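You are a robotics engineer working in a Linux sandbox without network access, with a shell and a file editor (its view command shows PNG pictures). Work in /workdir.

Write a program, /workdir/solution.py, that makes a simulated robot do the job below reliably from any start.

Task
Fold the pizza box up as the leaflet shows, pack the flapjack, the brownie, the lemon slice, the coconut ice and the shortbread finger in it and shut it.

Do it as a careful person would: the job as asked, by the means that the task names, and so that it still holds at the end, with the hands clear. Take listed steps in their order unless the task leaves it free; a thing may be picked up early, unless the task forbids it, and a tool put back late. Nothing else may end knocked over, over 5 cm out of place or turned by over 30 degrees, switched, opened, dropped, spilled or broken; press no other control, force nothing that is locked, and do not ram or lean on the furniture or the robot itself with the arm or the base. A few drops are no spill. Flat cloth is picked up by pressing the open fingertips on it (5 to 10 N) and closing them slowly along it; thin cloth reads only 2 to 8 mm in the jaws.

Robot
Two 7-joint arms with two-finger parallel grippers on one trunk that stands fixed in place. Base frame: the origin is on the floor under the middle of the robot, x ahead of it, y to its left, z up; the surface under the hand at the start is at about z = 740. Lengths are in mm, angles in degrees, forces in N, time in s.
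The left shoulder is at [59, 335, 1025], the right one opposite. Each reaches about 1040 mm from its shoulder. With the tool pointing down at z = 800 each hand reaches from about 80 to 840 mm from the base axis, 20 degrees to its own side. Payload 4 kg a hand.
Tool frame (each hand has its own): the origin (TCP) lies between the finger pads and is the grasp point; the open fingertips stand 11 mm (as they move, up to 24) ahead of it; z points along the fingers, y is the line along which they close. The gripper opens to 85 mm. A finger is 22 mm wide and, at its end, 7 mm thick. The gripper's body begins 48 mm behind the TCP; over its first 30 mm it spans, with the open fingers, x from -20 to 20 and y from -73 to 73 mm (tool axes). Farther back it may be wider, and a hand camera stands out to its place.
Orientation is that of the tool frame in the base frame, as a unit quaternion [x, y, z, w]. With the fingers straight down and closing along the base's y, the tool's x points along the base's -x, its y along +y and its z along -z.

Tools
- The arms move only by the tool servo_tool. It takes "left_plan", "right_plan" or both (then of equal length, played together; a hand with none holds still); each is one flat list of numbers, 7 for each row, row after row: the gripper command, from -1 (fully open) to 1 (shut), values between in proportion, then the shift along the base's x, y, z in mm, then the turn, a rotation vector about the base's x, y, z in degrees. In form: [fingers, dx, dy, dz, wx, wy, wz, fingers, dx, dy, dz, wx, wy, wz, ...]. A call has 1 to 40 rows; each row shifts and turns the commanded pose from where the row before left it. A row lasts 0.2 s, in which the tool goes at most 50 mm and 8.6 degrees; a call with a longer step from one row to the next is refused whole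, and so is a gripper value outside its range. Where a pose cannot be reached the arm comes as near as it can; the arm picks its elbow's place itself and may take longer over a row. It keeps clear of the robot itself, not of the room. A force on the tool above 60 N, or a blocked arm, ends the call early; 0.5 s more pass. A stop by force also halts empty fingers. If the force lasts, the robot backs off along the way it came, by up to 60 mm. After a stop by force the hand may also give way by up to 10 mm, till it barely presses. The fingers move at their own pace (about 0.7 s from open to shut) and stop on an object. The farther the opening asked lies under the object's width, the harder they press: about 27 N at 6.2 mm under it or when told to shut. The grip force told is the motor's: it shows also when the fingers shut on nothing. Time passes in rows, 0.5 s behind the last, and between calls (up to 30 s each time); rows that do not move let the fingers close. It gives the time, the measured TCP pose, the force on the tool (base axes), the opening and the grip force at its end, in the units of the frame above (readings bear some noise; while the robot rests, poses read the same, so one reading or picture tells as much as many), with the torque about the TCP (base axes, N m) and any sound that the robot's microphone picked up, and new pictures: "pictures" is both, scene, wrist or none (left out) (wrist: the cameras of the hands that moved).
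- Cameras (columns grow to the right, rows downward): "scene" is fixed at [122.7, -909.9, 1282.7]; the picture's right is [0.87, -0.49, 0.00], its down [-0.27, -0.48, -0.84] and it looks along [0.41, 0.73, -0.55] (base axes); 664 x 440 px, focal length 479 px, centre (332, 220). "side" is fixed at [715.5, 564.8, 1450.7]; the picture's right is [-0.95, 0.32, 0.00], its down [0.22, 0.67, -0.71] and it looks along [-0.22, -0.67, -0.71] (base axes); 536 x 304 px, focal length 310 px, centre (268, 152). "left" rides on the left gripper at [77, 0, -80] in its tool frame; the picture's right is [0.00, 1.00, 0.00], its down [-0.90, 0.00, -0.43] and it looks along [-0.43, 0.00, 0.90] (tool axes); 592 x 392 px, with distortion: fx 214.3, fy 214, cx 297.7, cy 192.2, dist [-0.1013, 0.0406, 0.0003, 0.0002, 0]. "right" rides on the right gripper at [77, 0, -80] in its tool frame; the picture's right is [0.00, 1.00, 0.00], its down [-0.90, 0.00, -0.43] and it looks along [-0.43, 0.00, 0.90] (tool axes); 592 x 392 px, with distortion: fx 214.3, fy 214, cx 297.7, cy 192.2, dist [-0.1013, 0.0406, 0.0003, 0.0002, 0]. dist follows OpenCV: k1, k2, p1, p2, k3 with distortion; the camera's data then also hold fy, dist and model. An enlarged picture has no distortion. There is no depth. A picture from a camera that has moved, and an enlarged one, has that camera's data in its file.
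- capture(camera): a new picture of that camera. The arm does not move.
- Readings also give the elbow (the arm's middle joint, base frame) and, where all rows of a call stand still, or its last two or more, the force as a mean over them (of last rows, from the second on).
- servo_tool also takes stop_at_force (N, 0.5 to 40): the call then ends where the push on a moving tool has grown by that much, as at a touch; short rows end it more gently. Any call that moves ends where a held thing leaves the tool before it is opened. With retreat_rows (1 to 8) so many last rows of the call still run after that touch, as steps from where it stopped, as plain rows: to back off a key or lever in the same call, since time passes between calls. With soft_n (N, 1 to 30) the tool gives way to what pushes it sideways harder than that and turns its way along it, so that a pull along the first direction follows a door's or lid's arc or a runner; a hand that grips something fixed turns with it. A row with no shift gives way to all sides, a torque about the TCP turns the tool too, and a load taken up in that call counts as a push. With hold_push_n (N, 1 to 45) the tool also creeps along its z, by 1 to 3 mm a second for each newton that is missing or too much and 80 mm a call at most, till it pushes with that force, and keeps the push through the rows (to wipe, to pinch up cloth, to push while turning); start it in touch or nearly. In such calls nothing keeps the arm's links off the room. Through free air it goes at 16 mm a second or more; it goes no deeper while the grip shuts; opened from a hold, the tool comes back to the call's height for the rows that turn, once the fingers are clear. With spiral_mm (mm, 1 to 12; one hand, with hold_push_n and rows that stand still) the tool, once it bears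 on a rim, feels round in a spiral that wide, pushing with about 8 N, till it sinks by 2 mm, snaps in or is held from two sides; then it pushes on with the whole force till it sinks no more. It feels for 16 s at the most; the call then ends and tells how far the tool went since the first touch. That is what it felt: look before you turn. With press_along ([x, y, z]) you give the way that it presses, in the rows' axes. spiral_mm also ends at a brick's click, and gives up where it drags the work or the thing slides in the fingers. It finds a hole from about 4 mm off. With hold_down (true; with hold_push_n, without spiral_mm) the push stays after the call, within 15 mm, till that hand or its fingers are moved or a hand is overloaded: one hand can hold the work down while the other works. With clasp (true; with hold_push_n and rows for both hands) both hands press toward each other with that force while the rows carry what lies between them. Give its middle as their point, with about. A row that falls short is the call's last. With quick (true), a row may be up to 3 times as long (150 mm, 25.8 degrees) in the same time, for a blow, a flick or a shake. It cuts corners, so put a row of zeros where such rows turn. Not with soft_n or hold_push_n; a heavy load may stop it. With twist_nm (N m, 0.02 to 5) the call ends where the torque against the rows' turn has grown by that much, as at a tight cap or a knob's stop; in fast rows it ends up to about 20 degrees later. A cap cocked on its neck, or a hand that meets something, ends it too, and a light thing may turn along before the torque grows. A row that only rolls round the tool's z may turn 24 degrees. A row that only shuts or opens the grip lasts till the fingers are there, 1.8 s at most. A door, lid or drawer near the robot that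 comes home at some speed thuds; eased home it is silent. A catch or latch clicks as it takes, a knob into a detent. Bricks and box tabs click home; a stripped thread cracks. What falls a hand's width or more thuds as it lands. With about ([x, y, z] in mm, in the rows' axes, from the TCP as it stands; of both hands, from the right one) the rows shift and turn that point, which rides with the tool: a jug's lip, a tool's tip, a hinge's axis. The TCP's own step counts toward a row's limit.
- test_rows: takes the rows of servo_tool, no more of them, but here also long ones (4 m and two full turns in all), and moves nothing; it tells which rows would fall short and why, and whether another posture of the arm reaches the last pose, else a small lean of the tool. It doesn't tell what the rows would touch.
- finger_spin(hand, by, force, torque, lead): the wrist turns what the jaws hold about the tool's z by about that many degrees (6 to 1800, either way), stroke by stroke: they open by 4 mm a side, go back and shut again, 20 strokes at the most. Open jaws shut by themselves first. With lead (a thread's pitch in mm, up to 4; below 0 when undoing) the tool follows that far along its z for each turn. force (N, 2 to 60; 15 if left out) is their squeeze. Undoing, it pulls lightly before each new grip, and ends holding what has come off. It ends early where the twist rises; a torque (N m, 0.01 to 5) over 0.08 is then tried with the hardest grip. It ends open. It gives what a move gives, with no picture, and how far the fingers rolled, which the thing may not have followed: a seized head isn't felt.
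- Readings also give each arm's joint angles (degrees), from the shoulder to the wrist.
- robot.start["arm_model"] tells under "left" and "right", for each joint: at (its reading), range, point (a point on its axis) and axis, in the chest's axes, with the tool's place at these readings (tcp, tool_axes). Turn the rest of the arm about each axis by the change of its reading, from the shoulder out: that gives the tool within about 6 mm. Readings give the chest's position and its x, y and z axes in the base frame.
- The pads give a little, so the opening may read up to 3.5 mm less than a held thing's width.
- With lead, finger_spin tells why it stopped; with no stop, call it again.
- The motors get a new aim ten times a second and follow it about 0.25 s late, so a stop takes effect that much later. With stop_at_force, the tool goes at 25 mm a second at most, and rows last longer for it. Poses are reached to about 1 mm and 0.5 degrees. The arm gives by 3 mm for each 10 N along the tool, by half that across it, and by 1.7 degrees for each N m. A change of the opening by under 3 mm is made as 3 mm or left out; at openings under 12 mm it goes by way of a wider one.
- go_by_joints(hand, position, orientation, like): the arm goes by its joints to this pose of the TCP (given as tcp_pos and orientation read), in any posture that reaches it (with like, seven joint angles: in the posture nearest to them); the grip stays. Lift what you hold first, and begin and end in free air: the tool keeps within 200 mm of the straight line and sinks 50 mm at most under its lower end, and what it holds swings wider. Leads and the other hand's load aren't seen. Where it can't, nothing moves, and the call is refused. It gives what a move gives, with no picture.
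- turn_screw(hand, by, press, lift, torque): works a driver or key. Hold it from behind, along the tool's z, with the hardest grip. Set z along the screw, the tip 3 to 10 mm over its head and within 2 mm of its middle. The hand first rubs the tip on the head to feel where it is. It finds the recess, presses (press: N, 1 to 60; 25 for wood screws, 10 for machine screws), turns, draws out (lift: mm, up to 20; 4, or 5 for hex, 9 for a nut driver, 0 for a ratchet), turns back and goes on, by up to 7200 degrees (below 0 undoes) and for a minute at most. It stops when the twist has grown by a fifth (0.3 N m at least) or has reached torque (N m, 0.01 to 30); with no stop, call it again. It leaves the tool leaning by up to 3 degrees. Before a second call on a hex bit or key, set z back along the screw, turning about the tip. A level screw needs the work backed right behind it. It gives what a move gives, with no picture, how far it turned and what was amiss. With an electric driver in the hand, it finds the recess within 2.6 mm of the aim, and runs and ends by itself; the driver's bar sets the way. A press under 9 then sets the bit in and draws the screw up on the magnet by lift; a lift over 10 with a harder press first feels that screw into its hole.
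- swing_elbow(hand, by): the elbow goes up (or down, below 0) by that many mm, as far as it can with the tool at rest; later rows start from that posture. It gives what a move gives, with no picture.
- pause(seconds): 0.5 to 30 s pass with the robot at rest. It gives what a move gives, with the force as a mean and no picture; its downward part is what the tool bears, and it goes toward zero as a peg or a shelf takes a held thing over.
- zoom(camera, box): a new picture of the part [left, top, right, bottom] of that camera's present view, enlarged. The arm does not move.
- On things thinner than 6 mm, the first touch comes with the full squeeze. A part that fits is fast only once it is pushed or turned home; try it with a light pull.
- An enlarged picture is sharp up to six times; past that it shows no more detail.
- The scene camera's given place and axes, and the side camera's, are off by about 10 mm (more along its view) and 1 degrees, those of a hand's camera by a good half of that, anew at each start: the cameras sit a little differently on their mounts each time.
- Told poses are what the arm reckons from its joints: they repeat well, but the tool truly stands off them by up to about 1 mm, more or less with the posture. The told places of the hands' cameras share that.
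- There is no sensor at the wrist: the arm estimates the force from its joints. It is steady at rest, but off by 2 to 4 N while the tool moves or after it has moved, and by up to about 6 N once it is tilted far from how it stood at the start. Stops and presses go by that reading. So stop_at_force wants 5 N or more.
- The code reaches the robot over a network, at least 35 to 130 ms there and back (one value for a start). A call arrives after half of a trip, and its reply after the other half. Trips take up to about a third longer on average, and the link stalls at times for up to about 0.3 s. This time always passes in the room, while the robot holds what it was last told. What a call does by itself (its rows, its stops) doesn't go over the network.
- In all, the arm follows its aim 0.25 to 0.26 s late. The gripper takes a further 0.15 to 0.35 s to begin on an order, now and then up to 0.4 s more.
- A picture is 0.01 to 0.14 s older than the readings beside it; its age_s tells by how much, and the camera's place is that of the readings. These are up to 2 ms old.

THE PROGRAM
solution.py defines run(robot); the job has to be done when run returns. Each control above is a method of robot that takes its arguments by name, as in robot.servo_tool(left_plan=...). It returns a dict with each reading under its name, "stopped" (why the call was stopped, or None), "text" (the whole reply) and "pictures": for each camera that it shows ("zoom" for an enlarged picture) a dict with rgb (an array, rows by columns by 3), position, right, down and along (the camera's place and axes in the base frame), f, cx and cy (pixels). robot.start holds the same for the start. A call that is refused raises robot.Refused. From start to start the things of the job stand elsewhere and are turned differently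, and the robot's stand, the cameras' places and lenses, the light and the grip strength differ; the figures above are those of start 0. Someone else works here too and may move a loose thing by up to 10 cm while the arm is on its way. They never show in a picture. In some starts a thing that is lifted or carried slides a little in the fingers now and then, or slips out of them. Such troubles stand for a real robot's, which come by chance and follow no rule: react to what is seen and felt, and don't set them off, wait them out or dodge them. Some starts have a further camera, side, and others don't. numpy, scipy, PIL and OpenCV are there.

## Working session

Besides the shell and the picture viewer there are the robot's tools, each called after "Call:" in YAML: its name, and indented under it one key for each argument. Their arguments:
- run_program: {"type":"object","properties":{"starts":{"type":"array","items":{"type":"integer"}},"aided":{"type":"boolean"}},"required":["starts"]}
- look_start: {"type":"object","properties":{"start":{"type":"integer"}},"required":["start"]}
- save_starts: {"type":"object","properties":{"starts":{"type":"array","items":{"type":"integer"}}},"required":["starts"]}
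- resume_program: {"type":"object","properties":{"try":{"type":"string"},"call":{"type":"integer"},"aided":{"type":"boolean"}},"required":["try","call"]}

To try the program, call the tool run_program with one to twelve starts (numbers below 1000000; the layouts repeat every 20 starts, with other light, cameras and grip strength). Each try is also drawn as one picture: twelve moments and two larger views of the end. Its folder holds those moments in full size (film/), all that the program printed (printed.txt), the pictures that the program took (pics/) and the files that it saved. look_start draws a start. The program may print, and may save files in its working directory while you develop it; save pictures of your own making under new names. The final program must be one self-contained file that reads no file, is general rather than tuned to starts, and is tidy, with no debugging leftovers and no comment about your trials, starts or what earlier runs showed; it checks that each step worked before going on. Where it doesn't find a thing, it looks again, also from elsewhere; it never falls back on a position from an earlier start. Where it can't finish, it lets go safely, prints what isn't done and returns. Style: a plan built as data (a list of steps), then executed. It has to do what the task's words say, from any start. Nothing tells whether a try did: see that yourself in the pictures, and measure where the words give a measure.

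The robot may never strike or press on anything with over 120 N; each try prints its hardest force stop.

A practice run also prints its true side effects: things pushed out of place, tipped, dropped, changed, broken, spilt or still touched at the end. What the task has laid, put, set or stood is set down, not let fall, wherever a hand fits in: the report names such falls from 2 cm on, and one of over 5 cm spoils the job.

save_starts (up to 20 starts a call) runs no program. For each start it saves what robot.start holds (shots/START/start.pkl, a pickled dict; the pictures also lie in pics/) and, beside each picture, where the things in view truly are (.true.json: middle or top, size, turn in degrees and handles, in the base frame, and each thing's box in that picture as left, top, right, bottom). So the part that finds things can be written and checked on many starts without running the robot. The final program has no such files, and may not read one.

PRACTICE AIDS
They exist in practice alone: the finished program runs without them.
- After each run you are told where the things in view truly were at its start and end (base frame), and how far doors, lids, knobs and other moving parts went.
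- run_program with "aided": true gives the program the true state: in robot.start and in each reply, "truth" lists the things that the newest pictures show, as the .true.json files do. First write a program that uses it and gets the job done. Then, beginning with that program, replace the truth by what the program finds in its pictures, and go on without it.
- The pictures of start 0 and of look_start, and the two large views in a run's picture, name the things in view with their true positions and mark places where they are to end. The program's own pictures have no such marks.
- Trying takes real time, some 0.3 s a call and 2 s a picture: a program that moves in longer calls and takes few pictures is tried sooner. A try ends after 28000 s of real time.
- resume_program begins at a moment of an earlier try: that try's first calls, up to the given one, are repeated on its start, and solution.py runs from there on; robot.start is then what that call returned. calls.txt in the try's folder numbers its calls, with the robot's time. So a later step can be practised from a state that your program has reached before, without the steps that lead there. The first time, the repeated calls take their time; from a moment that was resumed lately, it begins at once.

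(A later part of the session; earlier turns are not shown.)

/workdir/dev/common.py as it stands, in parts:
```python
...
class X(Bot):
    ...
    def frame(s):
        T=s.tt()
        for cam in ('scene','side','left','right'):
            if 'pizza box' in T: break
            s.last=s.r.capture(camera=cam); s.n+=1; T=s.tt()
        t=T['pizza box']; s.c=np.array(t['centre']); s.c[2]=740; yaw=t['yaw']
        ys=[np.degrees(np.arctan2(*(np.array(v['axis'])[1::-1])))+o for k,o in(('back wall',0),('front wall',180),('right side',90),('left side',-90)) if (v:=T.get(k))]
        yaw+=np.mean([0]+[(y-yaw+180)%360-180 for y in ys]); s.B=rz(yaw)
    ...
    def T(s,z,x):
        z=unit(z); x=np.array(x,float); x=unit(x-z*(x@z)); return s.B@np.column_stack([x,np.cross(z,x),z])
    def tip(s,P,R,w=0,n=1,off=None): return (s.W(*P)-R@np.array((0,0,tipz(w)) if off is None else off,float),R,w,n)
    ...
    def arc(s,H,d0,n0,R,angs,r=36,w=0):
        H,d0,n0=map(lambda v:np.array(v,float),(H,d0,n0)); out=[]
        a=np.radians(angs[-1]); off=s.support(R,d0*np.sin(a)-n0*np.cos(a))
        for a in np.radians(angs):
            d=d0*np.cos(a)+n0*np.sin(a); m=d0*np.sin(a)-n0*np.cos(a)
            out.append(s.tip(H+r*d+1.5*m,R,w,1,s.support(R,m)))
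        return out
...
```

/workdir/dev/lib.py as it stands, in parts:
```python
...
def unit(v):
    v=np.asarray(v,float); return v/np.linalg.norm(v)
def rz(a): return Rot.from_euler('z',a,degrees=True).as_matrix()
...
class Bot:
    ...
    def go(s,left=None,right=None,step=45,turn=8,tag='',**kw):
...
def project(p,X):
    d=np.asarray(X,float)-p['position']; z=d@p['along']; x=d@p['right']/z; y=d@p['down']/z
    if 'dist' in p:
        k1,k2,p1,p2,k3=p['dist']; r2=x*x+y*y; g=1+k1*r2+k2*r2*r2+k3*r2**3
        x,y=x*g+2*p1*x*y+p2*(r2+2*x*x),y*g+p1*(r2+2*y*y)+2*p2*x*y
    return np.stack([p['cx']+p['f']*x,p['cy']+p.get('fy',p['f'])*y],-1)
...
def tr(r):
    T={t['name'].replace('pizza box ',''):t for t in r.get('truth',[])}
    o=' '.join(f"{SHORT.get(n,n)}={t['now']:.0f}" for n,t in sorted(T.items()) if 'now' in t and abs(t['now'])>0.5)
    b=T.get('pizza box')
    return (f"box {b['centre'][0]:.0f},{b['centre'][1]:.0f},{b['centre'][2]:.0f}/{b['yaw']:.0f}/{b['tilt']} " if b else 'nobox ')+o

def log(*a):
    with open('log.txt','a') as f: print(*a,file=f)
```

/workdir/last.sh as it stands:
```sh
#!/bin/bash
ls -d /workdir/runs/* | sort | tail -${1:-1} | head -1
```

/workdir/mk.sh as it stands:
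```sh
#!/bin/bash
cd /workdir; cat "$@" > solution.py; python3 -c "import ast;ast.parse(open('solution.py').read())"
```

Call:
run_program:
  starts: [12]
  aided: true

```text
start 12: the program crashed; ended at 18 s after 9 calls; force stops 0; side effects: none; picture: runs/011_start12/film.png
truly, at the start (base frame, mm): pizza box middle [480.0, -235.0, 741.0], turned 178.0 degrees; flapjack middle [657.0, 53.0, 749.0], turned 13.0 degrees; pizza box inside top [480.0, -237.0, 743.0], turned 178.0 degrees; brownie middle [453.0, 40.0, 750.0], turned 95.0 degrees; lemon slice middle [566.0, 110.0, 750.0], turned -98.0 degrees; coconut ice middle [386.0, 58.0, 750.0], turned -154.0 degrees; shortbread finger middle [538.0, 38.0, 748.0], turned -163.0 degrees; pizza box back wall middle [476.0, -356.0, 741.0], turned to -0.0 degrees (shut 90.0, open 0.0); pizza box right side middle [364.0, -232.0, 741.0], turned to 0.0 degrees (shut 90.0, open 0.0); pizza box right back ear middle [361.0, -352.0, 741.0], turned to 0.0 degrees (shut 90.0, open 0.0); pizza box left side middle [595.0, -239.0, 741.0], turned to 0.0 degrees (shut 90.0, open 0.0); pizza box left back ear middle [591.0, -359.0, 741.0], turned to 0.0 degrees (shut 90.0, open 0.0); pizza box lid middle [472.0, -471.0, 741.0], turned to 0.0 degrees (shut 90.0, open 0.0); pizza box front wall middle [483.0, -115.0, 741.0], turned to -0.0 degrees (shut 90.0, open 0.0); pizza box right lid wing middle [366.0, -471.0, 741.0], turned to 0.0 degrees (shut 90.0, open 0.0); pizza box right front ear middle [368.0, -109.0, 741.0], turned to -0.0 degrees (shut 90.0, open 0.0)
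truly, at the end (base frame, mm): pizza box middle [429.0, -234.0, 742.0], turned 178.0 degrees; flapjack middle [657.0, 53.0, 749.0], turned 13.0 degrees; pizza box inside top [428.0, -236.0, 743.0], turned 178.0 degrees; brownie middle [453.0, 40.0, 750.0], turned 95.0 degrees; lemon slice middle [566.0, 110.0, 750.0], turned -98.0 degrees; coconut ice middle [386.0, 58.0, 750.0], turned -154.0 degrees; shortbread finger middle [538.0, 38.0, 748.0], turned -163.0 degrees; pizza box back wall middle [425.0, -355.0, 742.0], turned to 0.0 degrees (shut 90.0, open 0.0); pizza box right side middle [326.0, -231.0, 763.0], turned to 63.6 degrees (shut 90.0, open 0.0); pizza box right front ear middle [330.0, -108.0, 763.0], turned to 0.0 degrees (shut 90.0, open 0.0); pizza box left side middle [544.0, -237.0, 742.0], turned to 0.0 degrees (shut 90.0, open 0.0); pizza box right back ear middle [323.0, -351.0, 763.0], turned to 0.0 degrees (shut 90.0, open 0.0); pizza box left back ear middle [540.0, -358.0, 742.0], turned to 0.0 degrees (shut 90.0, open 0.0); pizza box front wall middle [432.0, -113.0, 742.0], turned to 0.0 degrees (shut 90.0, open 0.0); pizza box wall top middle [433.0, -86.0, 742.0], turned to -0.0 degrees (shut 90.0, open 0.0); pizza box left front ear middle [548.0, -115.0, 742.0], turned to 0.0 degrees (shut 90.0, open 0.0)
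truly, parts that move: pizza box back wall turns from 90 (shut) to 0 (open) degrees: -0 at the start, -0 to -0 on the way, 0 at the end; pizza box right side turns from 90 (shut) to 0 (open) degrees: 0 at the start, 0 to 127 on the way, 63.6 at the end; pizza box right back ear turns from 90 (shut) to 0 (open) degrees: 0 at the start, 0 to 0 on the way, 0 at the end; pizza box left side turns from 90 (shut) to 0 (open) degrees: 0 at the start, 0 to 0 on the way, 0 at the end; pizza box left back ear turns from 90 (shut) to 0 (open) degrees: 0 at the start, 0 to 0 on the way, 0 at the end; pizza box lid turns from 90 (shut) to 0 (open) degrees: 0 at the start, 0 to 0 on the way, 0 at the end; pizza box front wall turns from 90 (shut) to 0 (open) degrees: -0 at the start, -0 to -0 on the way, 0 at the end; pizza box right lid wing turns from 90 (shut) to 0 (open) degrees: 0 at the start, 0 to 0 on the way, 0 at the end
Traceback (most recent call last):
  File "solution.py", line 153, in run
    b=X(robot); st1(b); st2(b)
                        ~~~^^^
  File "solution.py", line 133, in st2
    b.jump('right',b.tip((-170,50,200),RB))
    ~~~~~~^^^^^^^^^^^^^^^^^^^^^^^^^^^^^^^^^
  File "solution.py", line 99, in jump
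    s.last=s.r.go_by_joints(hand=h,position=[float(v) for v in p],orientation=[float(v) for v in Rot.from_matrix(R).as_quat()],**({'like':like} if like else {})); s.n+=1
           ~~~~~~~~~~~~~~~~^^^^^^^^^^^^^^^^^^^^^^^^^^^^^^^^^^^^^^^^^^^^^^^^^^^^^^^^^^^^^^^^^^^^^^^^^^^^^^^^^^^^^^^^^^^^^^^^^^^^^^^^^^^^^^^^^^^^^^^^^^^^^^^^^^^^^^
Refused: it found no way there; nothing moved
```

```bash
cd /workdir; cut -c1-200 $(./last.sh)/log.txt; cp $(./last.sh)/film.png m.png
```

```text
[1]  r e=0.9/0 F=[ 1.1 -0.5  0.2] w=85   box 480,-235,741/178/0 
[2]  r e=3.4/0 F=[ 3.2  0.8 10.3] w=86   box 480,-235,741/178/0 
[3]  r e=2.9/0 F=[-3.2  0.6  8.5] w=86   box 428,-235,741/179/0 
[4]  r e=0.8/0 F=[-1.3  1.5 20.8] w=87   box 428,-235,741/179/0 
[5]  l e=6.2/1 F=[ 5.2 -2.6  1.1] w=0   box 428,-234,741/179/0 RS=1
[6] RS l e=3.2/0 F=[ 4.2 -3.1  3.6] w=0   box 429,-234,741/178/0 RS=127
[7]  l e=0.7/0 F=[-0.6  0.3  1.2] w=0   box 429,-234,741/178/0 RS=64
[8] up r e=121.4/0 F=[ 0.2 -1.3 -0.2] w=85 STOP stopped in row 3 (right hand): the held thing left the tool; the comma  box 429,-234,742/178/0 RS=64
```

View /workdir/m.png

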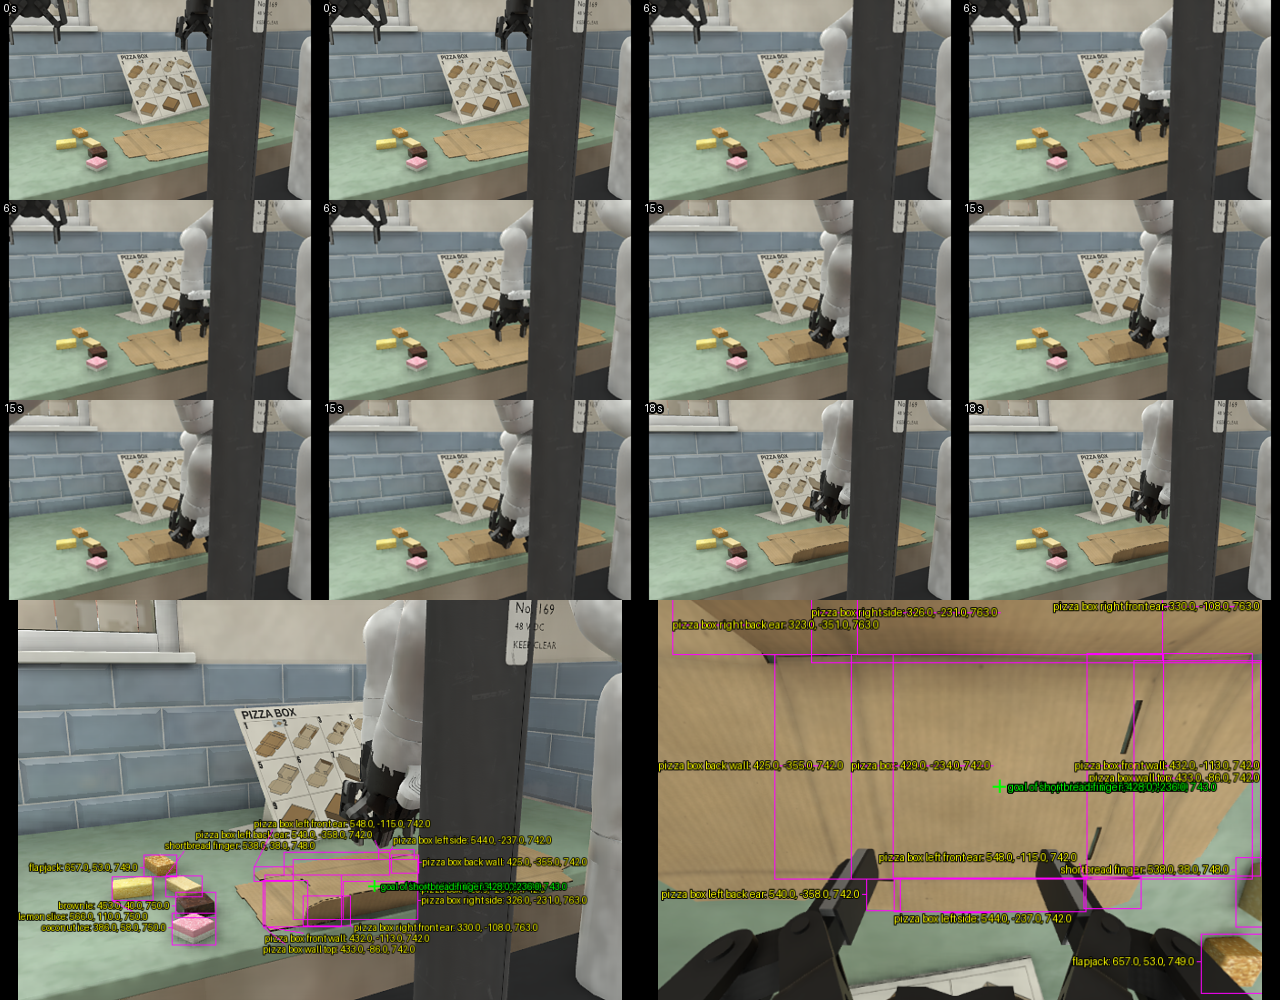

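```bash
cd /workdir; cat > dev/e5.py <<'E'
def run(robot):
    b=X(robot)
    XE={480:325,538:322,489:320}[int(b.c[0])]; mode={480:0,538:1,489:2}[int(b.c[0])]
    R=b.T([0,0,-1],[1,0,0])
    b.go(right=[b.tip((-20,30,30),R,85),b.tip((-20,30,6),R,85)])
    b.go(right=[(None,None,85,4)],hold_push_n=10)
    Q=rz(180)@b.B.T
    b.go(right=[(b.p['right']+[XE+85-b.c[0],-30,0],Q@b.R['right'],85,12)],hold_push_n=10)
    b.frame()
    b.go(right=[(None,None,85,3)],hold_push_n=22,hold_down=True)
    R=b.T([-0.7,0.2,-1],[1,0,0])
    b.go(left=[b.tip((175,-50,100),R),b.tip((165,-50,-10),R),b.tip((138,-50,-10),R)])
    A=lambda angs: b.arc((91.5,-50,1.5),(1,0,0),(0,0,1),R,angs)
    cur=-5
    for top,dw in {0:[(95,0),(95,0),(95,0),(95,2),(95,10),(95,30),(130,0),(130,0),(130,2),(130,10)],1:[(130,2),(130,2),(130,10)],2:[(130,10),(130,10),(130,0)]}[mode]:
        b.go(left=A(np.r_[np.arange(cur,top,7.5),top]),tag=f'{top} {dw}')
        if dw: b.last=robot.pause(seconds=dw); log(b.last['left_ft_force'],tr(b.last))
        cur=top-75
        b.go(left=A(np.arange(top,cur,-15)),tag='back')
        b.last=robot.pause(seconds=3); log('     ',tr(b.last))
E
./mk.sh dev/lib.py dev/common.py dev/e5.py
```

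```text
(no output)
```

Call:
run_program:
  starts: [12,14,11]
  aided: true

```text
start 12: the program ran to its end; ended at 149 s after 40 calls; force stops 0; side effects: wj box is still touched; picture: runs/012_start12/film.png
truly, at the start (base frame, mm): pizza box middle [480.0, -235.0, 741.0], turned 178.0 degrees; flapjack middle [657.0, 53.0, 749.0], turned 13.0 degrees; pizza box inside top [480.0, -237.0, 743.0], turned 178.0 degrees; brownie middle [453.0, 40.0, 750.0], turned 95.0 degrees; lemon slice middle [566.0, 110.0, 750.0], turned -98.0 degrees; coconut ice middle [386.0, 58.0, 750.0], turned -154.0 degrees; shortbread finger middle [538.0, 38.0, 748.0], turned -163.0 degrees; pizza box back wall middle [476.0, -356.0, 741.0], turned to -0.0 degrees (shut 90.0, open 0.0); pizza box right side middle [364.0, -232.0, 741.0], turned to 0.0 degrees (shut 90.0, open 0.0); pizza box right back ear middle [361.0, -352.0, 741.0], turned to 0.0 degrees (shut 90.0, open 0.0); pizza box left side middle [595.0, -239.0, 741.0], turned to 0.0 degrees (shut 90.0, open 0.0); pizza box left back ear middle [591.0, -359.0, 741.0], turned to 0.0 degrees (shut 90.0, open 0.0); pizza box lid middle [472.0, -471.0, 741.0], turned to 0.0 degrees (shut 90.0, open 0.0); pizza box front wall middle [483.0, -115.0, 741.0], turned to -0.0 degrees (shut 90.0, open 0.0); pizza box right lid wing middle [366.0, -471.0, 741.0], turned to 0.0 degrees (shut 90.0, open 0.0); pizza box right front ear middle [368.0, -109.0, 741.0], turned to -0.0 degrees (shut 90.0, open 0.0)
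truly, at the end (base frame, mm): pizza box middle [419.0, -258.0, 741.0], turned -180.0 degrees; flapjack middle [657.0, 53.0, 749.0], turned 13.0 degrees; pizza box inside top [419.0, -260.0, 743.0], turned -180.0 degrees; brownie middle [453.0, 40.0, 750.0], turned 95.0 degrees; lemon slice middle [566.0, 110.0, 750.0], turned -98.0 degrees; coconut ice middle [386.0, 58.0, 750.0], turned -154.0 degrees; shortbread finger middle [538.0, 38.0, 748.0], turned -163.0 degrees; pizza box right side middle [320.0, -258.0, 765.0], turned to 72.4 degrees (shut 90.0, open 0.0); pizza box right front ear middle [320.0, -136.0, 764.0], turned to 0.0 degrees (shut 90.0, open 0.0); pizza box back wall middle [419.0, -379.0, 741.0], turned to 0.0 degrees (shut 90.0, open 0.0); pizza box left side middle [535.0, -258.0, 742.0], turned to 0.0 degrees (shut 90.0, open 0.0); pizza box left back ear middle [535.0, -379.0, 742.0], turned to 0.0 degrees (shut 90.0, open 0.0); pizza box right back ear middle [321.0, -379.0, 764.0], turned to 0.0 degrees (shut 90.0, open 0.0); pizza box front wall middle [419.0, -138.0, 742.0], turned to 0.0 degrees (shut 90.0, open 0.0); pizza box wall top middle [419.0, -110.0, 742.0], turned to -0.0 degrees (shut 90.0, open 0.0); pizza box inner wall middle [419.0, -83.0, 742.0], turned to -0.0 degrees (shut 90.0, open 0.0)
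truly, parts that move: pizza box back wall turns from 90 (shut) to 0 (open) degrees: -0 at the start, -0 to -0 on the way, 0 at the end; pizza box right side turns from 90 (shut) to 0 (open) degrees: 0 at the start, 0 to 123 on the way, 72.4 at the end; pizza box right back ear turns from 90 (shut) to 0 (open) degrees: 0 at the start, 0 to 0 on the way, 0 at the end; pizza box left side turns from 90 (shut) to 0 (open) degrees: 0 at the start, 0 to 0 on the way, 0 at the end; pizza box left back ear turns from 90 (shut) to 0 (open) degrees: 0 at the start, 0 to 0 on the way, 0 at the end; pizza box lid turns from 90 (shut) to 0 (open) degrees: 0 at the start, 0 to 0 on the way, -0 at the end; pizza box front wall turns from 90 (shut) to 0 (open) degrees: -0 at the start, -0 to -0 on the way, 0 at the end; pizza box right lid wing turns from 90 (shut) to 0 (open) degrees: 0 at the start, 0 to 0 on the way, 0 at the end

start 14: the program ran to its end; ended at 53 s after 17 calls; force stops 0; side effects: wj box is still touched; picture: runs/012_start14/film.png
truly, at the start (base frame, mm): pizza box middle [538.0, -176.0, 741.0], turned 156.0 degrees; flapjack middle [542.0, 126.0, 749.0], turned 30.0 degrees; pizza box inside top [537.0, -178.0, 743.0], turned 156.0 degrees; brownie middle [400.0, 29.0, 750.0], turned 32.0 degrees; lemon slice middle [660.0, 71.0, 750.0], turned 120.0 degrees; coconut ice middle [396.0, 157.0, 750.0], turned -68.0 degrees; shortbread finger middle [646.0, 167.0, 748.0], turned -131.0 degrees; pizza box right side middle [433.0, -129.0, 741.0], turned to 0.0 degrees (shut 90.0, open 0.0); pizza box back wall middle [488.0, -286.0, 741.0], turned to -0.0 degrees (shut 90.0, open 0.0); pizza box left side middle [643.0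, -224.0, 741.0], turned to 0.0 degrees (shut 90.0, open 0.0); pizza box front wall middle [588.0, -67.0, 741.0], turned to -0.0 degrees (shut 90.0, open 0.0); pizza box right back ear middle [383.0, -238.0, 741.0], turned to 0.0 degrees (shut 90.0, open 0.0); pizza box wall top middle [599.0, -42.0, 741.0], turned to -0.0 degrees (shut 90.0, open 0.0); pizza box right front ear middle [483.0, -17.0, 741.0], turned to -0.0 degrees (shut 90.0, open 0.0); pizza box left back ear middle [593.0, -334.0, 741.0], turned to 0.0 degrees (shut 90.0, open 0.0); pizza box inner wall middle [610.0, -17.0, 741.0], turned to 0.0 degrees (shut 90.0, open 0.0)
truly, at the end (base frame, mm): pizza box middle [424.0, -196.0, 741.0], turned 167.0 degrees; flapjack middle [542.0, 126.0, 749.0], turned 30.0 degrees; pizza box inside top [424.0, -197.0, 743.0], turned 167.0 degrees; brownie middle [379.0, 40.0, 750.0], turned 29.0 degrees; lemon slice middle [660.0, 71.0, 750.0], turned 120.0 degrees; coconut ice middle [396.0, 157.0, 750.0], turned -68.0 degrees; shortbread finger middle [646.0, 167.0, 748.0], turned -131.0 degrees; pizza box right side middle [328.0, -173.0, 765.0], turned to 73.4 degrees (shut 90.0, open 0.0); pizza box back wall middle [396.0, -313.0, 741.0], turned to 0.0 degrees (shut 90.0, open 0.0); pizza box right front ear middle [357.0, -54.0, 765.0], turned to 0.0 degrees (shut 90.0, open 0.0); pizza box left side middle [537.0, -222.0, 742.0], turned to 0.2 degrees (shut 90.0, open 0.0); pizza box right back ear middle [301.0, -290.0, 764.0], turned to 0.0 degrees (shut 90.0, open 0.0); pizza box left back ear middle [509.0, -339.0, 742.0], turned to 0.0 degrees (shut 90.0, open 0.0); pizza box front wall middle [452.0, -78.0, 742.0], turned to 0.0 degrees (shut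 90.0, open 0.0); pizza box wall top middle [458.0, -52.0, 742.0], turned to 0.0 degrees (shut 90.0, open 0.0); pizza box inner wall middle [465.0, -25.0, 742.0], turned to 0.0 degrees (shut 90.0, open 0.0)
truly, parts that move: pizza box right side turns from 90 (shut) to 0 (open) degrees: 0 at the start, 0 to 124.1 on the way, 73.4 at the end; pizza box back wall turns from 90 (shut) to 0 (open) degrees: -0 at the start, -0 to -0 on the way, 0 at the end; pizza box left side turns from 90 (shut) to 0 (open) degrees: 0 at the start, 0 to 0.2 on the way, 0.2 at the end; pizza box front wall turns from 90 (shut) to 0 (open) degrees: -0 at the start, -0 to -0 on the way, 0 at the end; pizza box right back ear turns from 90 (shut) to 0 (open) degrees: 0 at the start, 0 to 0 on the way, 0 at the end; pizza box wall top turns from 90 (shut) to 0 (open) degrees: -0 at the start, -0 to -0 on the way, 0 at the end; pizza box right front ear turns from 90 (shut) to 0 (open) degrees: -0 at the start, -0 to -0 on the way, 0 at the end; pizza box left back ear turns from 90 (shut) to 0 (open) degrees: 0 at the start, 0 to 0 on the way, 0 at the end

start 11: the program ran to its end; ended at 60 s after 16 calls; force stops 0; side effects: wj box is still touched; picture: runs/012_start11/film.png
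truly, at the start (base frame, mm): pizza box middle [489.0, -180.0, 741.0], turned 148.0 degrees; flapjack middle [400.0, 201.0, 749.0], turned 163.0 degrees; pizza box inside top [488.0, -182.0, 743.0], turned 148.0 degrees; brownie middle [432.0, 289.0, 750.0], turned -68.0 degrees; lemon slice middle [582.0, 66.0, 750.0], turned -153.0 degrees; coconut ice middle [491.0, 73.0, 750.0], turned -70.0 degrees; shortbread finger middle [535.0, 316.0, 748.0], turned 137.0 degrees; pizza box right side middle [391.0, -119.0, 741.0], turned to 0.0 degrees (shut 90.0, open 0.0); pizza box right front ear middle [456.0, -15.0, 741.0], turned to -0.0 degrees (shut 90.0, open 0.0); pizza box front wall middle [553.0, -78.0, 741.0], turned to -0.0 degrees (shut 90.0, open 0.0); pizza box wall top middle [568.0, -55.0, 741.0], turned to -0.0 degrees (shut 90.0, open 0.0); pizza box inner wall middle [582.0, -32.0, 741.0], turned to 0.0 degrees (shut 90.0, open 0.0); pizza box right back ear middle [327.0, -220.0, 741.0], turned to 0.0 degrees (shut 90.0, open 0.0); pizza box back wall middle [424.0, -282.0, 741.0], turned to -0.0 degrees (shut 90.0, open 0.0); pizza box left side middle [586.0, -242.0, 741.0], turned to 0.0 degrees (shut 90.0, open 0.0); pizza box left front ear middle [652.0, -138.0, 741.0], turned to -0.0 degrees (shut 90.0, open 0.0)
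truly, at the end (base frame, mm): pizza box middle [411.0, -201.0, 741.0], turned 161.0 degrees; flapjack middle [400.0, 201.0, 749.0], turned 163.0 degrees; pizza box inside top [410.0, -202.0, 743.0], turned 161.0 degrees; brownie middle [432.0, 289.0, 750.0], turned -68.0 degrees; lemon slice middle [582.0, 66.0, 750.0], turned -153.0 degrees; coconut ice middle [491.0, 73.0, 750.0], turned -70.0 degrees; shortbread finger middle [535.0, 316.0, 748.0], turned 137.0 degrees; pizza box right side middle [318.0, -168.0, 765.0], turned to 73.7 degrees (shut 90.0, open 0.0); pizza box right front ear middle [358.0, -53.0, 765.0], turned to 0.0 degrees (shut 90.0, open 0.0); pizza box back wall middle [371.0, -315.0, 741.0], turned to 0.0 degrees (shut 90.0, open 0.0); pizza box left side middle [520.0, -239.0, 742.0], turned to 0.0 degrees (shut 90.0, open 0.0); pizza box left back ear middle [480.0, -352.0, 742.0], turned to 0.0 degrees (shut 90.0, open 0.0); pizza box right back ear middle [278.0, -282.0, 764.0], turned to 0.0 degrees (shut 90.0, open 0.0); pizza box front wall middle [450.0, -87.0, 742.0], turned to 0.0 degrees (shut 90.0, open 0.0); pizza box wall top middle [459.0, -61.0, 742.0], turned to -0.0 degrees (shut 90.0, open 0.0); pizza box inner wall middle [468.0, -35.0, 742.0], turned to -0.0 degrees (shut 90.0, open 0.0)
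truly, parts that move: pizza box right side turns from 90 (shut) to 0 (open) degrees: 0 at the start, 0 to 124.4 on the way, 73.7 at the end; pizza box right front ear turns from 90 (shut) to 0 (open) degrees: -0 at the start, -0 to -0 on the way, 0 at the end; pizza box front wall turns from 90 (shut) to 0 (open) degrees: -0 at the start, -0 to -0 on the way, 0 at the end; pizza box wall top turns from 90 (shut) to 0 (open) degrees: -0 at the start, -0 to -0 on the way, -0 at the end; pizza box inner wall turns from 90 (shut) to 0 (open) degrees: 0 at the start, 0 to 0 on the way, -0 at the end; pizza box right back ear turns from 90 (shut) to 0 (open) degrees: 0 at the start, 0 to 0 on the way, 0 at the end; pizza box back wall turns from 90 (shut) to 0 (open) degrees: -0 at the start, -0 to -0 on the way, 0 at the end; pizza box left side turns from 90 (shut) to 0 (open) degrees: 0 at the start, 0 to 0 on the way, 0 at the end
```

```bash
cd /workdir; for i in 3 2 1; do tail -n +5 $(./last.sh $i)/log.txt | sed 's/box [^ ]*//' | cut -c1-90; echo; done
```

```text
[5]  l e=6.0/1 F=[7.6 1.  1.2] w=0    RS=1
[6] 130 10 l e=2.6/0 F=[ 5.4 -0.7  2.7] w=0    RS=123
[-4.3, 1.8, 2.1]  RS=124
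[7] back l e=0.6/0 F=[-0.2  1.4  1.1] w=0    RS=73
       RS=73
[8] 130 10 l e=1.9/0 F=[ 3.2 -0.5  2.3] w=0    RS=124
[-3.6, 0.5, 2.5]  RS=124
[9] back l e=0.9/0 F=[-1.1  0.5  1.1] w=0    RS=74
       RS=74
[10] 130 0 l e=1.8/0 F=[ 3.6 -1.1  1.8] w=0    RS=124
[11] back l e=0.4/0 F=[-1.2  0.7  0.5] w=0    RS=74
       RS=74

[5]  l e=6.2/1 F=[ 7.  -1.   1.3] w=0    RS=2
[6] 95 0 l e=3.8/1 F=[ 5.5 -3.6  1. ] w=0    RS=87
[7] back l e=1.1/0 F=[0.  0.5 1.9] w=0    RS=42
       RS=42
[8] 95 0 l e=2.6/1 F=[ 4.  -3.8  1.8] w=0    RS=89
[9] back l e=1.3/0 F=[-0.7  0.2  1.4] w=0    RS=45
       RS=45
[10] 95 0 l e=2.6/0 F=[ 3.3 -3.4  0.6] w=0    RS=89
[11] back l e=1.9/0 F=[-0.  -1.8  1.3] w=0    RS=47
       RS=47
[12] 95 2 l e=2.0/0 F=[ 3.4 -3.1  1.2] w=0    RS=90
[-3.3, 2.9, 1.2]  RS=90
[13] back l e=1.0/0 F=[-0.6  0.8  1.5] w=0    RS=50
       RS=50
[14] 95 10 l e=2.2/0 F=[ 3.4 -3.6  1.1] w=0    RS=90
[-3.3, 3.0, 1.2]  RS=91
[15] back l e=1.8/0 F=[0.2 1.6 2. ] w=0    RS=52
       RS=52
[16] 95 30 l e=2.5/0 F=[ 4.  -1.7  0.9] w=0    RS=91
[-3.9, 1.3, 0.9]  RS=91
[17] back l e=2.5/0 F=[-0.2  1.4  1.6] w=0    RS=53
       RS=53
[18] 130 0 l e=4.7/0 F=[ 4.7 -3.3  3.1] w=0    RS=122
[19] back l e=3.0/0 F=[-0.5 -0.3  1.3] w=0    RS=71
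       RS=70
[20] 130 0 l e=4.6/0 F=[ 3.  -1.1  2.9] w=0    RS=122
[21] back l e=3.6/0 F=[-2.1  0.4  1.8] w=0    RS=71
       RS=70
[22] 130 2 l e=4.5/0 F=[ 2.6 -3.1  3.2] w=0    RS=123
[-2.4, 3.1, 2.9]  RS=123
[23] back l e=3.1/0 F=[-1.1  0.6  0.2] w=0    RS=71
       RS=70
[24] 130 10 l e=4.4/0 F=[ 3.8 -2.   2.9] w=0    RS=123
[-3.8, 1.8, 2.7]  RS=123
[25] back l e=2.3/0 F=[ 0.5 -1.1  1. ] w=0    RS=72
       RS=72

[5]  l e=5.4/0 F=[ 7.2 -0.3 -1.1] w=0    RS=1
[6] 130 2 l e=2.7/0 F=[ 6.  -1.2  0.1] w=0    RS=122
[-5.2, 2.1, -0.1]  RS=122
[7] back l e=0.8/0 F=[ 1.9  0.7 -2.1] w=0    RS=68
       RS=68
[8] 130 2 l e=2.0/0 F=[ 5.7 -0.7 -0.9] w=0    RS=123
[-5.3, 1.8, -0.9]  RS=123
[9] back l e=0.5/0 F=[ 1.7  1.  -1.2] w=0    RS=71
       RS=71
[10] 130 10 l e=1.6/0 F=[ 5.6 -0.4  0.7] w=0    RS=124
[-5.3, 1.4, 0.5]  RS=124
[11] back l e=0.8/0 F=[ 0.1  0.2 -1.7] w=0    RS=73
       RS=73
```

```bash
cd /workdir
cat > dev/o3.py <<'E'
exec(open('dev/lib.py').read())
import json,glob
for s in range(20):
    d=pickle.load(open(f'shots/{s}/start.pkl','rb')); o=[]
    T={}
    for f in glob.glob(f'shots/{s}/pics/*.true.json'):
        for t in json.load(open(f))['things']: T[t['name']]=t
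    for c in ('scene','side'):
        p=d['pictures'][c]
        xs=np.arange(120,500,2.); ys=np.arange(-100,350,10.)
        Y,X=np.meshgrid(ys,xs); W=np.stack([X,Y,np.full_like(X,740)],-1)
        uv=project(p,W).astype(np.float32); im=cv2.remap(p['rgb'],uv[...,0],uv[...,1],cv2.INTER_LINEAR).astype(float)
        g=(im[...,1]-im[...,0])/(im.sum(-1)+1)>0.03
        f=g.mean(1); i=np.argmax(f>0.5*f.max()); o.append(xs[i])
    print(s,o,T['pizza box']['centre'][:2],T['pizza box']['yaw'])
E
python3 dev/o3.py
```

```text
0 [np.float64(364.0), np.float64(384.0)] [543.0, -259.0] 143.0
1 [np.float64(292.0), np.float64(276.0)] [454.0, -235.0] 165.0
2 [np.float64(260.0), np.float64(250.0)] [432.0, -161.0] 163.0
3 [np.float64(274.0), np.float64(284.0)] [534.0, -236.0] 166.0
4 [np.float64(280.0), np.float64(272.0)] [472.0, -356.0] -167.0
5 [np.float64(274.0), np.float64(270.0)] [439.0, -239.0] 154.0
6 [np.float64(240.0), np.float64(210.0)] [360.0, -161.0] -163.0
7 [np.float64(322.0), np.float64(326.0)] [446.0, -195.0] 170.0
8 [np.float64(278.0), np.float64(288.0)] [421.0, -182.0] -164.0
9 [np.float64(230.0), np.float64(268.0)] [421.0, -173.0] -168.0
10 [np.float64(296.0), np.float64(276.0)] [458.0, -170.0] 153.0
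11 [np.float64(300.0), np.float64(318.0)] [489.0, -180.0] 148.0
12 [np.float64(290.0), np.float64(320.0)] [480.0, -235.0] 178.0
13 [np.float64(310.0), np.float64(276.0)] [435.0, -145.0] 177.0
14 [np.float64(328.0), np.float64(314.0)] [538.0, -176.0] 156.0
15 [np.float64(222.0), np.float64(238.0)] [373.0, -193.0] 172.0
16 [np.float64(284.0), np.float64(120.0)] [427.0, -295.0] -176.0
17 [np.float64(228.0), np.float64(226.0)] [396.0, -184.0] -179.0
18 [np.float64(204.0), np.float64(222.0)] [403.0, -225.0] 178.0
19 [np.float64(340.0), np.float64(330.0)] [501.0, -216.0] 144.0
```

```bash
cd /workdir; cat > dev/kin.py <<'E'
class Arm:
    def __init__(s,m,chest=(0,0,1024.8)):
        s.q0=np.array(m['at']); s.lim=np.array(m['range']); s.P=np.array(m['point'])+chest; s.A=np.array([unit(a) for a in m['axis']])
        s.t=np.array(m['tcp'])+chest; s.R=np.array(m['tool_axes']).T
    def fk(s,q):
        R=np.eye(3); t=np.zeros(3); P=[];A=[]
        for i,a in enumerate(np.radians(np.asarray(q)-s.q0)):
            p=R@s.P[i]+t; ax=R@s.A[i]; P.append(p); A.append(ax)
            K=np.array([[0,-ax[2],ax[1]],[ax[2],0,-ax[0]],[-ax[1],ax[0],0]]); Q=np.eye(3)+np.sin(a)*K+(1-np.cos(a))*K@K
            R=Q@R; t=Q@(t-p)+p
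        return R@s.t+t,R@s.R,np.array(P),np.array(A)
    def ik(s,p,R,q,n=60,center=0.0):
        q=np.array(q,float); mid=s.lim.mean(1); half=(s.lim[:,1]-s.lim[:,0])/2
        for it in range(n):
            t,Q,P,A=s.fk(q); e=np.r_[(p-t)/300,Rot.from_matrix(R@Q.T).as_rotvec()]
            if np.linalg.norm(e)<1e-3 and (not center or it>25): break
            J=np.vstack([np.cross(A,t-P).T/300,A.T]); Ji=J.T@np.linalg.inv(J@J.T+1e-3*np.eye(6))
            d=Ji@e
            if center and it<n-15: d+=(np.eye(7)-Ji@J)@(-center*((q-mid)/half)**5)
            d*=min(1,0.4/(np.abs(d).max()+1e-9)); q=np.clip(q+np.degrees(d),s.lim[:,0],s.lim[:,1])
        return q,np.linalg.norm(e)*300
E
cat > dev/k1.py <<'E'
exec(open('dev/lib.py').read()); exec(open('dev/kin.py').read())
np.set_printoptions(precision=0)
d=pickle.load(open('shots/0/start.pkl','rb')); A={h:Arm(d['arm_model'][h]) for h in('left','right')}
B=rz(180)
def T(z,x):
    z=unit(z); x=np.array(x,float); x=unit(x-z*(x@z)); return B@np.column_stack([x,np.cross(z,x),z])
def test(name,h,P,z,x):
    R=T(z,x); out=[]
    for c in ((295,-200),(295,-330),(475,-200),(475,-330)):
        p=np.array([*c,740])+B@P-24*R[:,2]; best=None
        for j7 in (-120,0,120):
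          for j5 in (0,):
            q=np.array([0,30,-20,90,j5,60,j7],float); q,e=A[h].ik(p,R,q,center=0.3)
            m=np.minimum(q-A[h].lim[:,0],A[h].lim[:,1]-q).min()-e*10
            if best is None or m>best[0]: best=(m,q,e)
        out.append(f"{best[0]:4.0f} j5={best[1][4]:4.0f} j6={best[1][5]:4.0f} j7={best[1][6]:4.0f}")
    print(f'{name:14s}',h[0],' | '.join(out))
if __name__=='__main__':
  for x in ([1,0,0],[0,1,0],[0,-1,0],[-1,0,0]):
    print(x)
    test('hold','right',[-10,30,3],[0,0,-1],x)
    test('hold lean','right',[-10,30,3],[0.25,0,-1],x)
    test('LS','right',[-130,50,3],[0.7,0,-1],x)
    test('RB ear','right',[100,130,25],[0.2,-0.3,-1],x)
    test('flap','right',[0,360,5],[0,-0.7,-1],x)
    test('RS','left',[150,-50,-10],[-0.6,0.3,-1],x)
    test('pinch','left',[91,10,18],[0,0,-1],x)
    test('hold','left',[0,-30,3],[0,0.3,-1],x)
    test('LF ear','left',[-100,-130,25],[0,0.4,-1],x)
    test('holdlid','left',[0,220,3],[0,0.7,-1],x)
E
python3 dev/k1.py
```

```text
[1, 0, 0]
hold           r    5 j5=  67 j6=  24 j7=  89 |    2 j5=  75 j6=  27 j7= 109 |   38 j5=  59 j6=  52 j7= 116 |   36 j5=  64 j6=  56 j7= 128
hold lean      r   20 j5=  52 j6=  49 j7= 108 |   17 j5=  59 j6=  57 j7= 122 |   45 j5=  50 j6=  71 j7= 128 |   37 j5= -45 j6=  68 j7=-137
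LS             r   30 j5=  37 j6=  87 j7= 138 |   29 j5= -36 j6=  87 j7=-141 | -502 j5=  27 j6= 117 j7= 174 | -501 j5= -34 j6= 117 j7=-175
RB ear         r -172 j5=  63 j6=  55 j7= 121 |   12 j5=  61 j6=  79 j7= 150 |   29 j5=  57 j6=  66 j7= 135 |   36 j5= -30 j6=  56 j7=-120
flap           r   45 j5= -24 j6=  65 j7=-100 |   35 j5= -19 j6=  82 j7=-102 |   40 j5= -31 j6=  77 j7=-117 |   21 j5= -23 j6=  95 j7=-122
RS             l   30 j5=  85 j6=  44 j7=  -2 |   57 j5=  72 j6=  51 j7=  23 |   31 j5= 102 j6=  30 j7=   3 |   58 j5=  76 j6=  39 j7=  35
pinch          l   65 j5=  24 j6=  52 j7=  87 |   39 j5=  21 j6=  73 j7=  94 |   54 j5=  26 j6=  63 j7= 106 | -1451 j5=  43 j6= 102 j7= 123
hold           l   44 j5=  53 j6=  28 j7=  75 |   68 j5=  25 j6=  36 j7=  97 |   61 j5=  33 j6=  41 j7= 114 |   43 j5=  26 j6=  56 j7= 117
LF ear         l   37 j5=  55 j6=  27 j7=  92 |   57 j5=  52 j6=  36 j7=  91 |   55 j5=  52 j6=  52 j7= 119 |   50 j5=  48 j6=  58 j7= 120
holdlid        l   61 j5=  24 j6=  18 j7=  99 |   11 j5=  14 j6=  47 j7= 110 |   34 j5=  26 j6=  42 j7= 122 | -3171 j5= -75 j6=  59 j7=-175
[0, 1, 0]
hold           r    5 j5=  80 j6=  61 j7= 162 |    1 j5=  10 j6=   7 j7= -93 |   37 j5=   1 j6=  31 j7=-104 |   35 j5=   8 j6=  30 j7= -93
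hold lean      r   18 j5=  -3 j6=  31 j7=-105 |   16 j5=   9 j6=  30 j7= -94 |   53 j5=   1 j6=  54 j7=-102 |   51 j5=   7 j6=  53 j7= -92
LS             r   41 j5=  -0 j6=  76 j7= -99 |   41 j5=   7 j6=  76 j7= -90 | -451 j5=  -4 j6= 117 j7= -98 | -436 j5=  -1 j6= 117 j7= -85
RB ear         r -162 j5=  58 j6= 106 j7= 175 |   11 j5=   7 j6=  34 j7= -52 |   28 j5=  -3 j6=  40 j7= -78 |   38 j5=   2 j6=  50 j7= -66
flap           r   46 j5=  -3 j6=  60 j7= -31 |   37 j5=  -1 j6=  79 j7= -26 |   46 j5=  -5 j6=  71 j7= -46 |   23 j5=  -3 j6=  93 j7= -41
RS             l   29 j5=  55 j6=  16 j7= -63 |   57 j5=  55 j6=  39 j7= -50 |   30 j5= -39 j6=  -4 j7=  52 |   57 j5=  54 j6=  25 j7= -34
pinch          l   64 j5=  26 j6=  53 j7=  -4 |   39 j5=   0 j6=  72 j7=  12 |   57 j5=  -0 j6=  60 j7=  31 | -1138 j5= -20 j6= 101 j7=  23
hold           l   43 j5=  24 j6=  20 j7=  10 |   69 j5=  -9 j6=  35 j7=  31 |   69 j5= -10 j6=  38 j7=  54 |   44 j5=  -9 j6=  54 j7=  43
LF ear         l   37 j5=  18 j6=  18 j7=  35 |   57 j5=  22 j6=  27 j7=  23 |   70 j5= -13 j6=  41 j7=  71 |   51 j5= -12 j6=  50 j7=  59
holdlid        l   64 j5= -23 j6=  18 j7=  45 |   12 j5= -18 j6=  47 j7=  27 |   36 j5= -19 j6=  41 j7=  51 | -3301 j5= -46 j6=  72 j7=  19
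[0, -1, 0]
hold           r    4 j5=  37 j6=  12 j7=  31 |    1 j5=  40 j6=   9 j7=  56 |   37 j5=  30 j6=  35 j7=  50 |   35 j5=  31 j6=  34 j7=  65
hold lean      r   19 j5=  24 j6=  34 j7=  47 |   16 j5=  30 j6=  34 j7=  64 |   54 j5=  22 j6=  57 j7=  60 |   52 j5=  25 j6=  57 j7=  72
LS             r   41 j5=  -0 j6=  76 j7=  81 |   41 j5=   6 j6=  76 j7=  91 | -451 j5= -10 j6= 117 j7=  82 | -426 j5=  12 j6= 117 j7=  95
RB ear         r -261 j5=  27 j6=  22 j7=  80 |   12 j5=  29 j6=  39 j7= 103 |   29 j5=  17 j6=  42 j7=  82 |   38 j5=  22 j6=  53 j7=  96
flap           r   47 j5=  28 j6=  66 j7= 120 |   34 j5=  21 j6=  82 j7= 137 |   46 j5=   8 j6=  71 j7= 125 |   23 j5=   7 j6=  93 j7= 135
RS             l   30 j5=  83 j6=  40 j7=  97 |   54 j5=  74 j6=  52 j7= 121 |   31 j5= -78 j6= -26 j7= -80 |   52 j5= -67 j6=  32 j7=-120
pinch          l   38 j5= -40 j6=  58 j7=-136 |   21 j5= -40 j6=  77 j7=-152 |   44 j5= -32 j6=  65 j7=-130 | -722 j5= -45 j6=  98 j7=-157
hold           l   42 j5= -37 j6=  23 j7=-117 |   50 j5= -46 j6=  43 j7=-125 |   66 j5= -37 j6=  43 j7=-108 |   44 j5= -37 j6=  58 j7=-126
LF ear         l   36 j5= -25 j6=  18 j7=-106 |   55 j5= -29 j6=  29 j7=-116 |   70 j5= -34 j6=  46 j7= -95 |   52 j5= -34 j6=  54 j7=-110
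holdlid        l   62 j5= -57 j6=  25 j7=-112 |   15 j5= -56 j6=  51 j7=-148 |   36 j5= -44 j6=  45 j7=-120 | -2154 j5=-105 j6=  52 j7=-157
[-1, 0, 0]
hold           r    4 j5=  44 j6=  13 j7= -67 |    1 j5=  51 j6=  11 j7= -45 |   38 j5=  37 j6=  38 j7= -46 |   36 j5=  38 j6=  37 j7= -30
hold lean      r   19 j5=  30 j6=  36 j7= -49 |   16 j5=  36 j6=  37 j7= -32 |   54 j5=  28 j6=  59 j7= -35 |   52 j5=  30 j6=  59 j7= -22
LS             r   41 j5=   2 j6=  76 j7= -11 |   41 j5=   6 j6=  76 j7=   1 | -450 j5=  -7 j6= 117 j7=  -8 | -426 j5=  16 j6= 117 j7=   5
RB ear         r -256 j5=  29 j6=  23 j7= -10 |   12 j5=  29 j6=  39 j7=  17 |   29 j5=  23 j6=  43 j7= -11 |   38 j5=  24 j6=  54 j7=   6
flap           r   47 j5=  20 j6=  63 j7=  37 |   37 j5=  -5 j6=  80 j7=  67 |   46 j5= -10 j6=  71 j7=  48 |   23 j5=  -7 j6=  93 j7=  51
RS             l   31 j5= -89 j6= -60 j7=  -3 |   57 j5=-108 j6= -50 j7=  23 |   32 j5= -76 j6= -47 j7=  10 |   57 j5=-108 j6= -35 j7=  37
pinch          l   64 j5=  27 j6=  53 j7= -94 |   40 j5= -19 j6=  73 j7= -70 |   57 j5=   6 j6=  60 j7= -62 | -722 j5= -45 j6=  98 j7= -67
hold           l   43 j5=  28 j6=  21 j7= -84 |   70 j5=  -2 j6=  34 j7= -65 |   69 j5=  -2 j6=  37 j7= -42 |   45 j5= -29 j6=  56 j7= -38
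LF ear         l   37 j5=  27 j6=  19 j7= -63 |   57 j5=  29 j6=  29 j7= -72 |   70 j5=  -6 j6=  41 j7= -24 |   52 j5= -33 j6=  54 j7= -21
holdlid        l   64 j5= -50 j6=  23 j7= -26 |   13 j5= -38 j6=  49 j7= -60 |   36 j5= -40 j6=  44 j7= -32 | -2183 j5=-110 j6=  51 j7= -67
```

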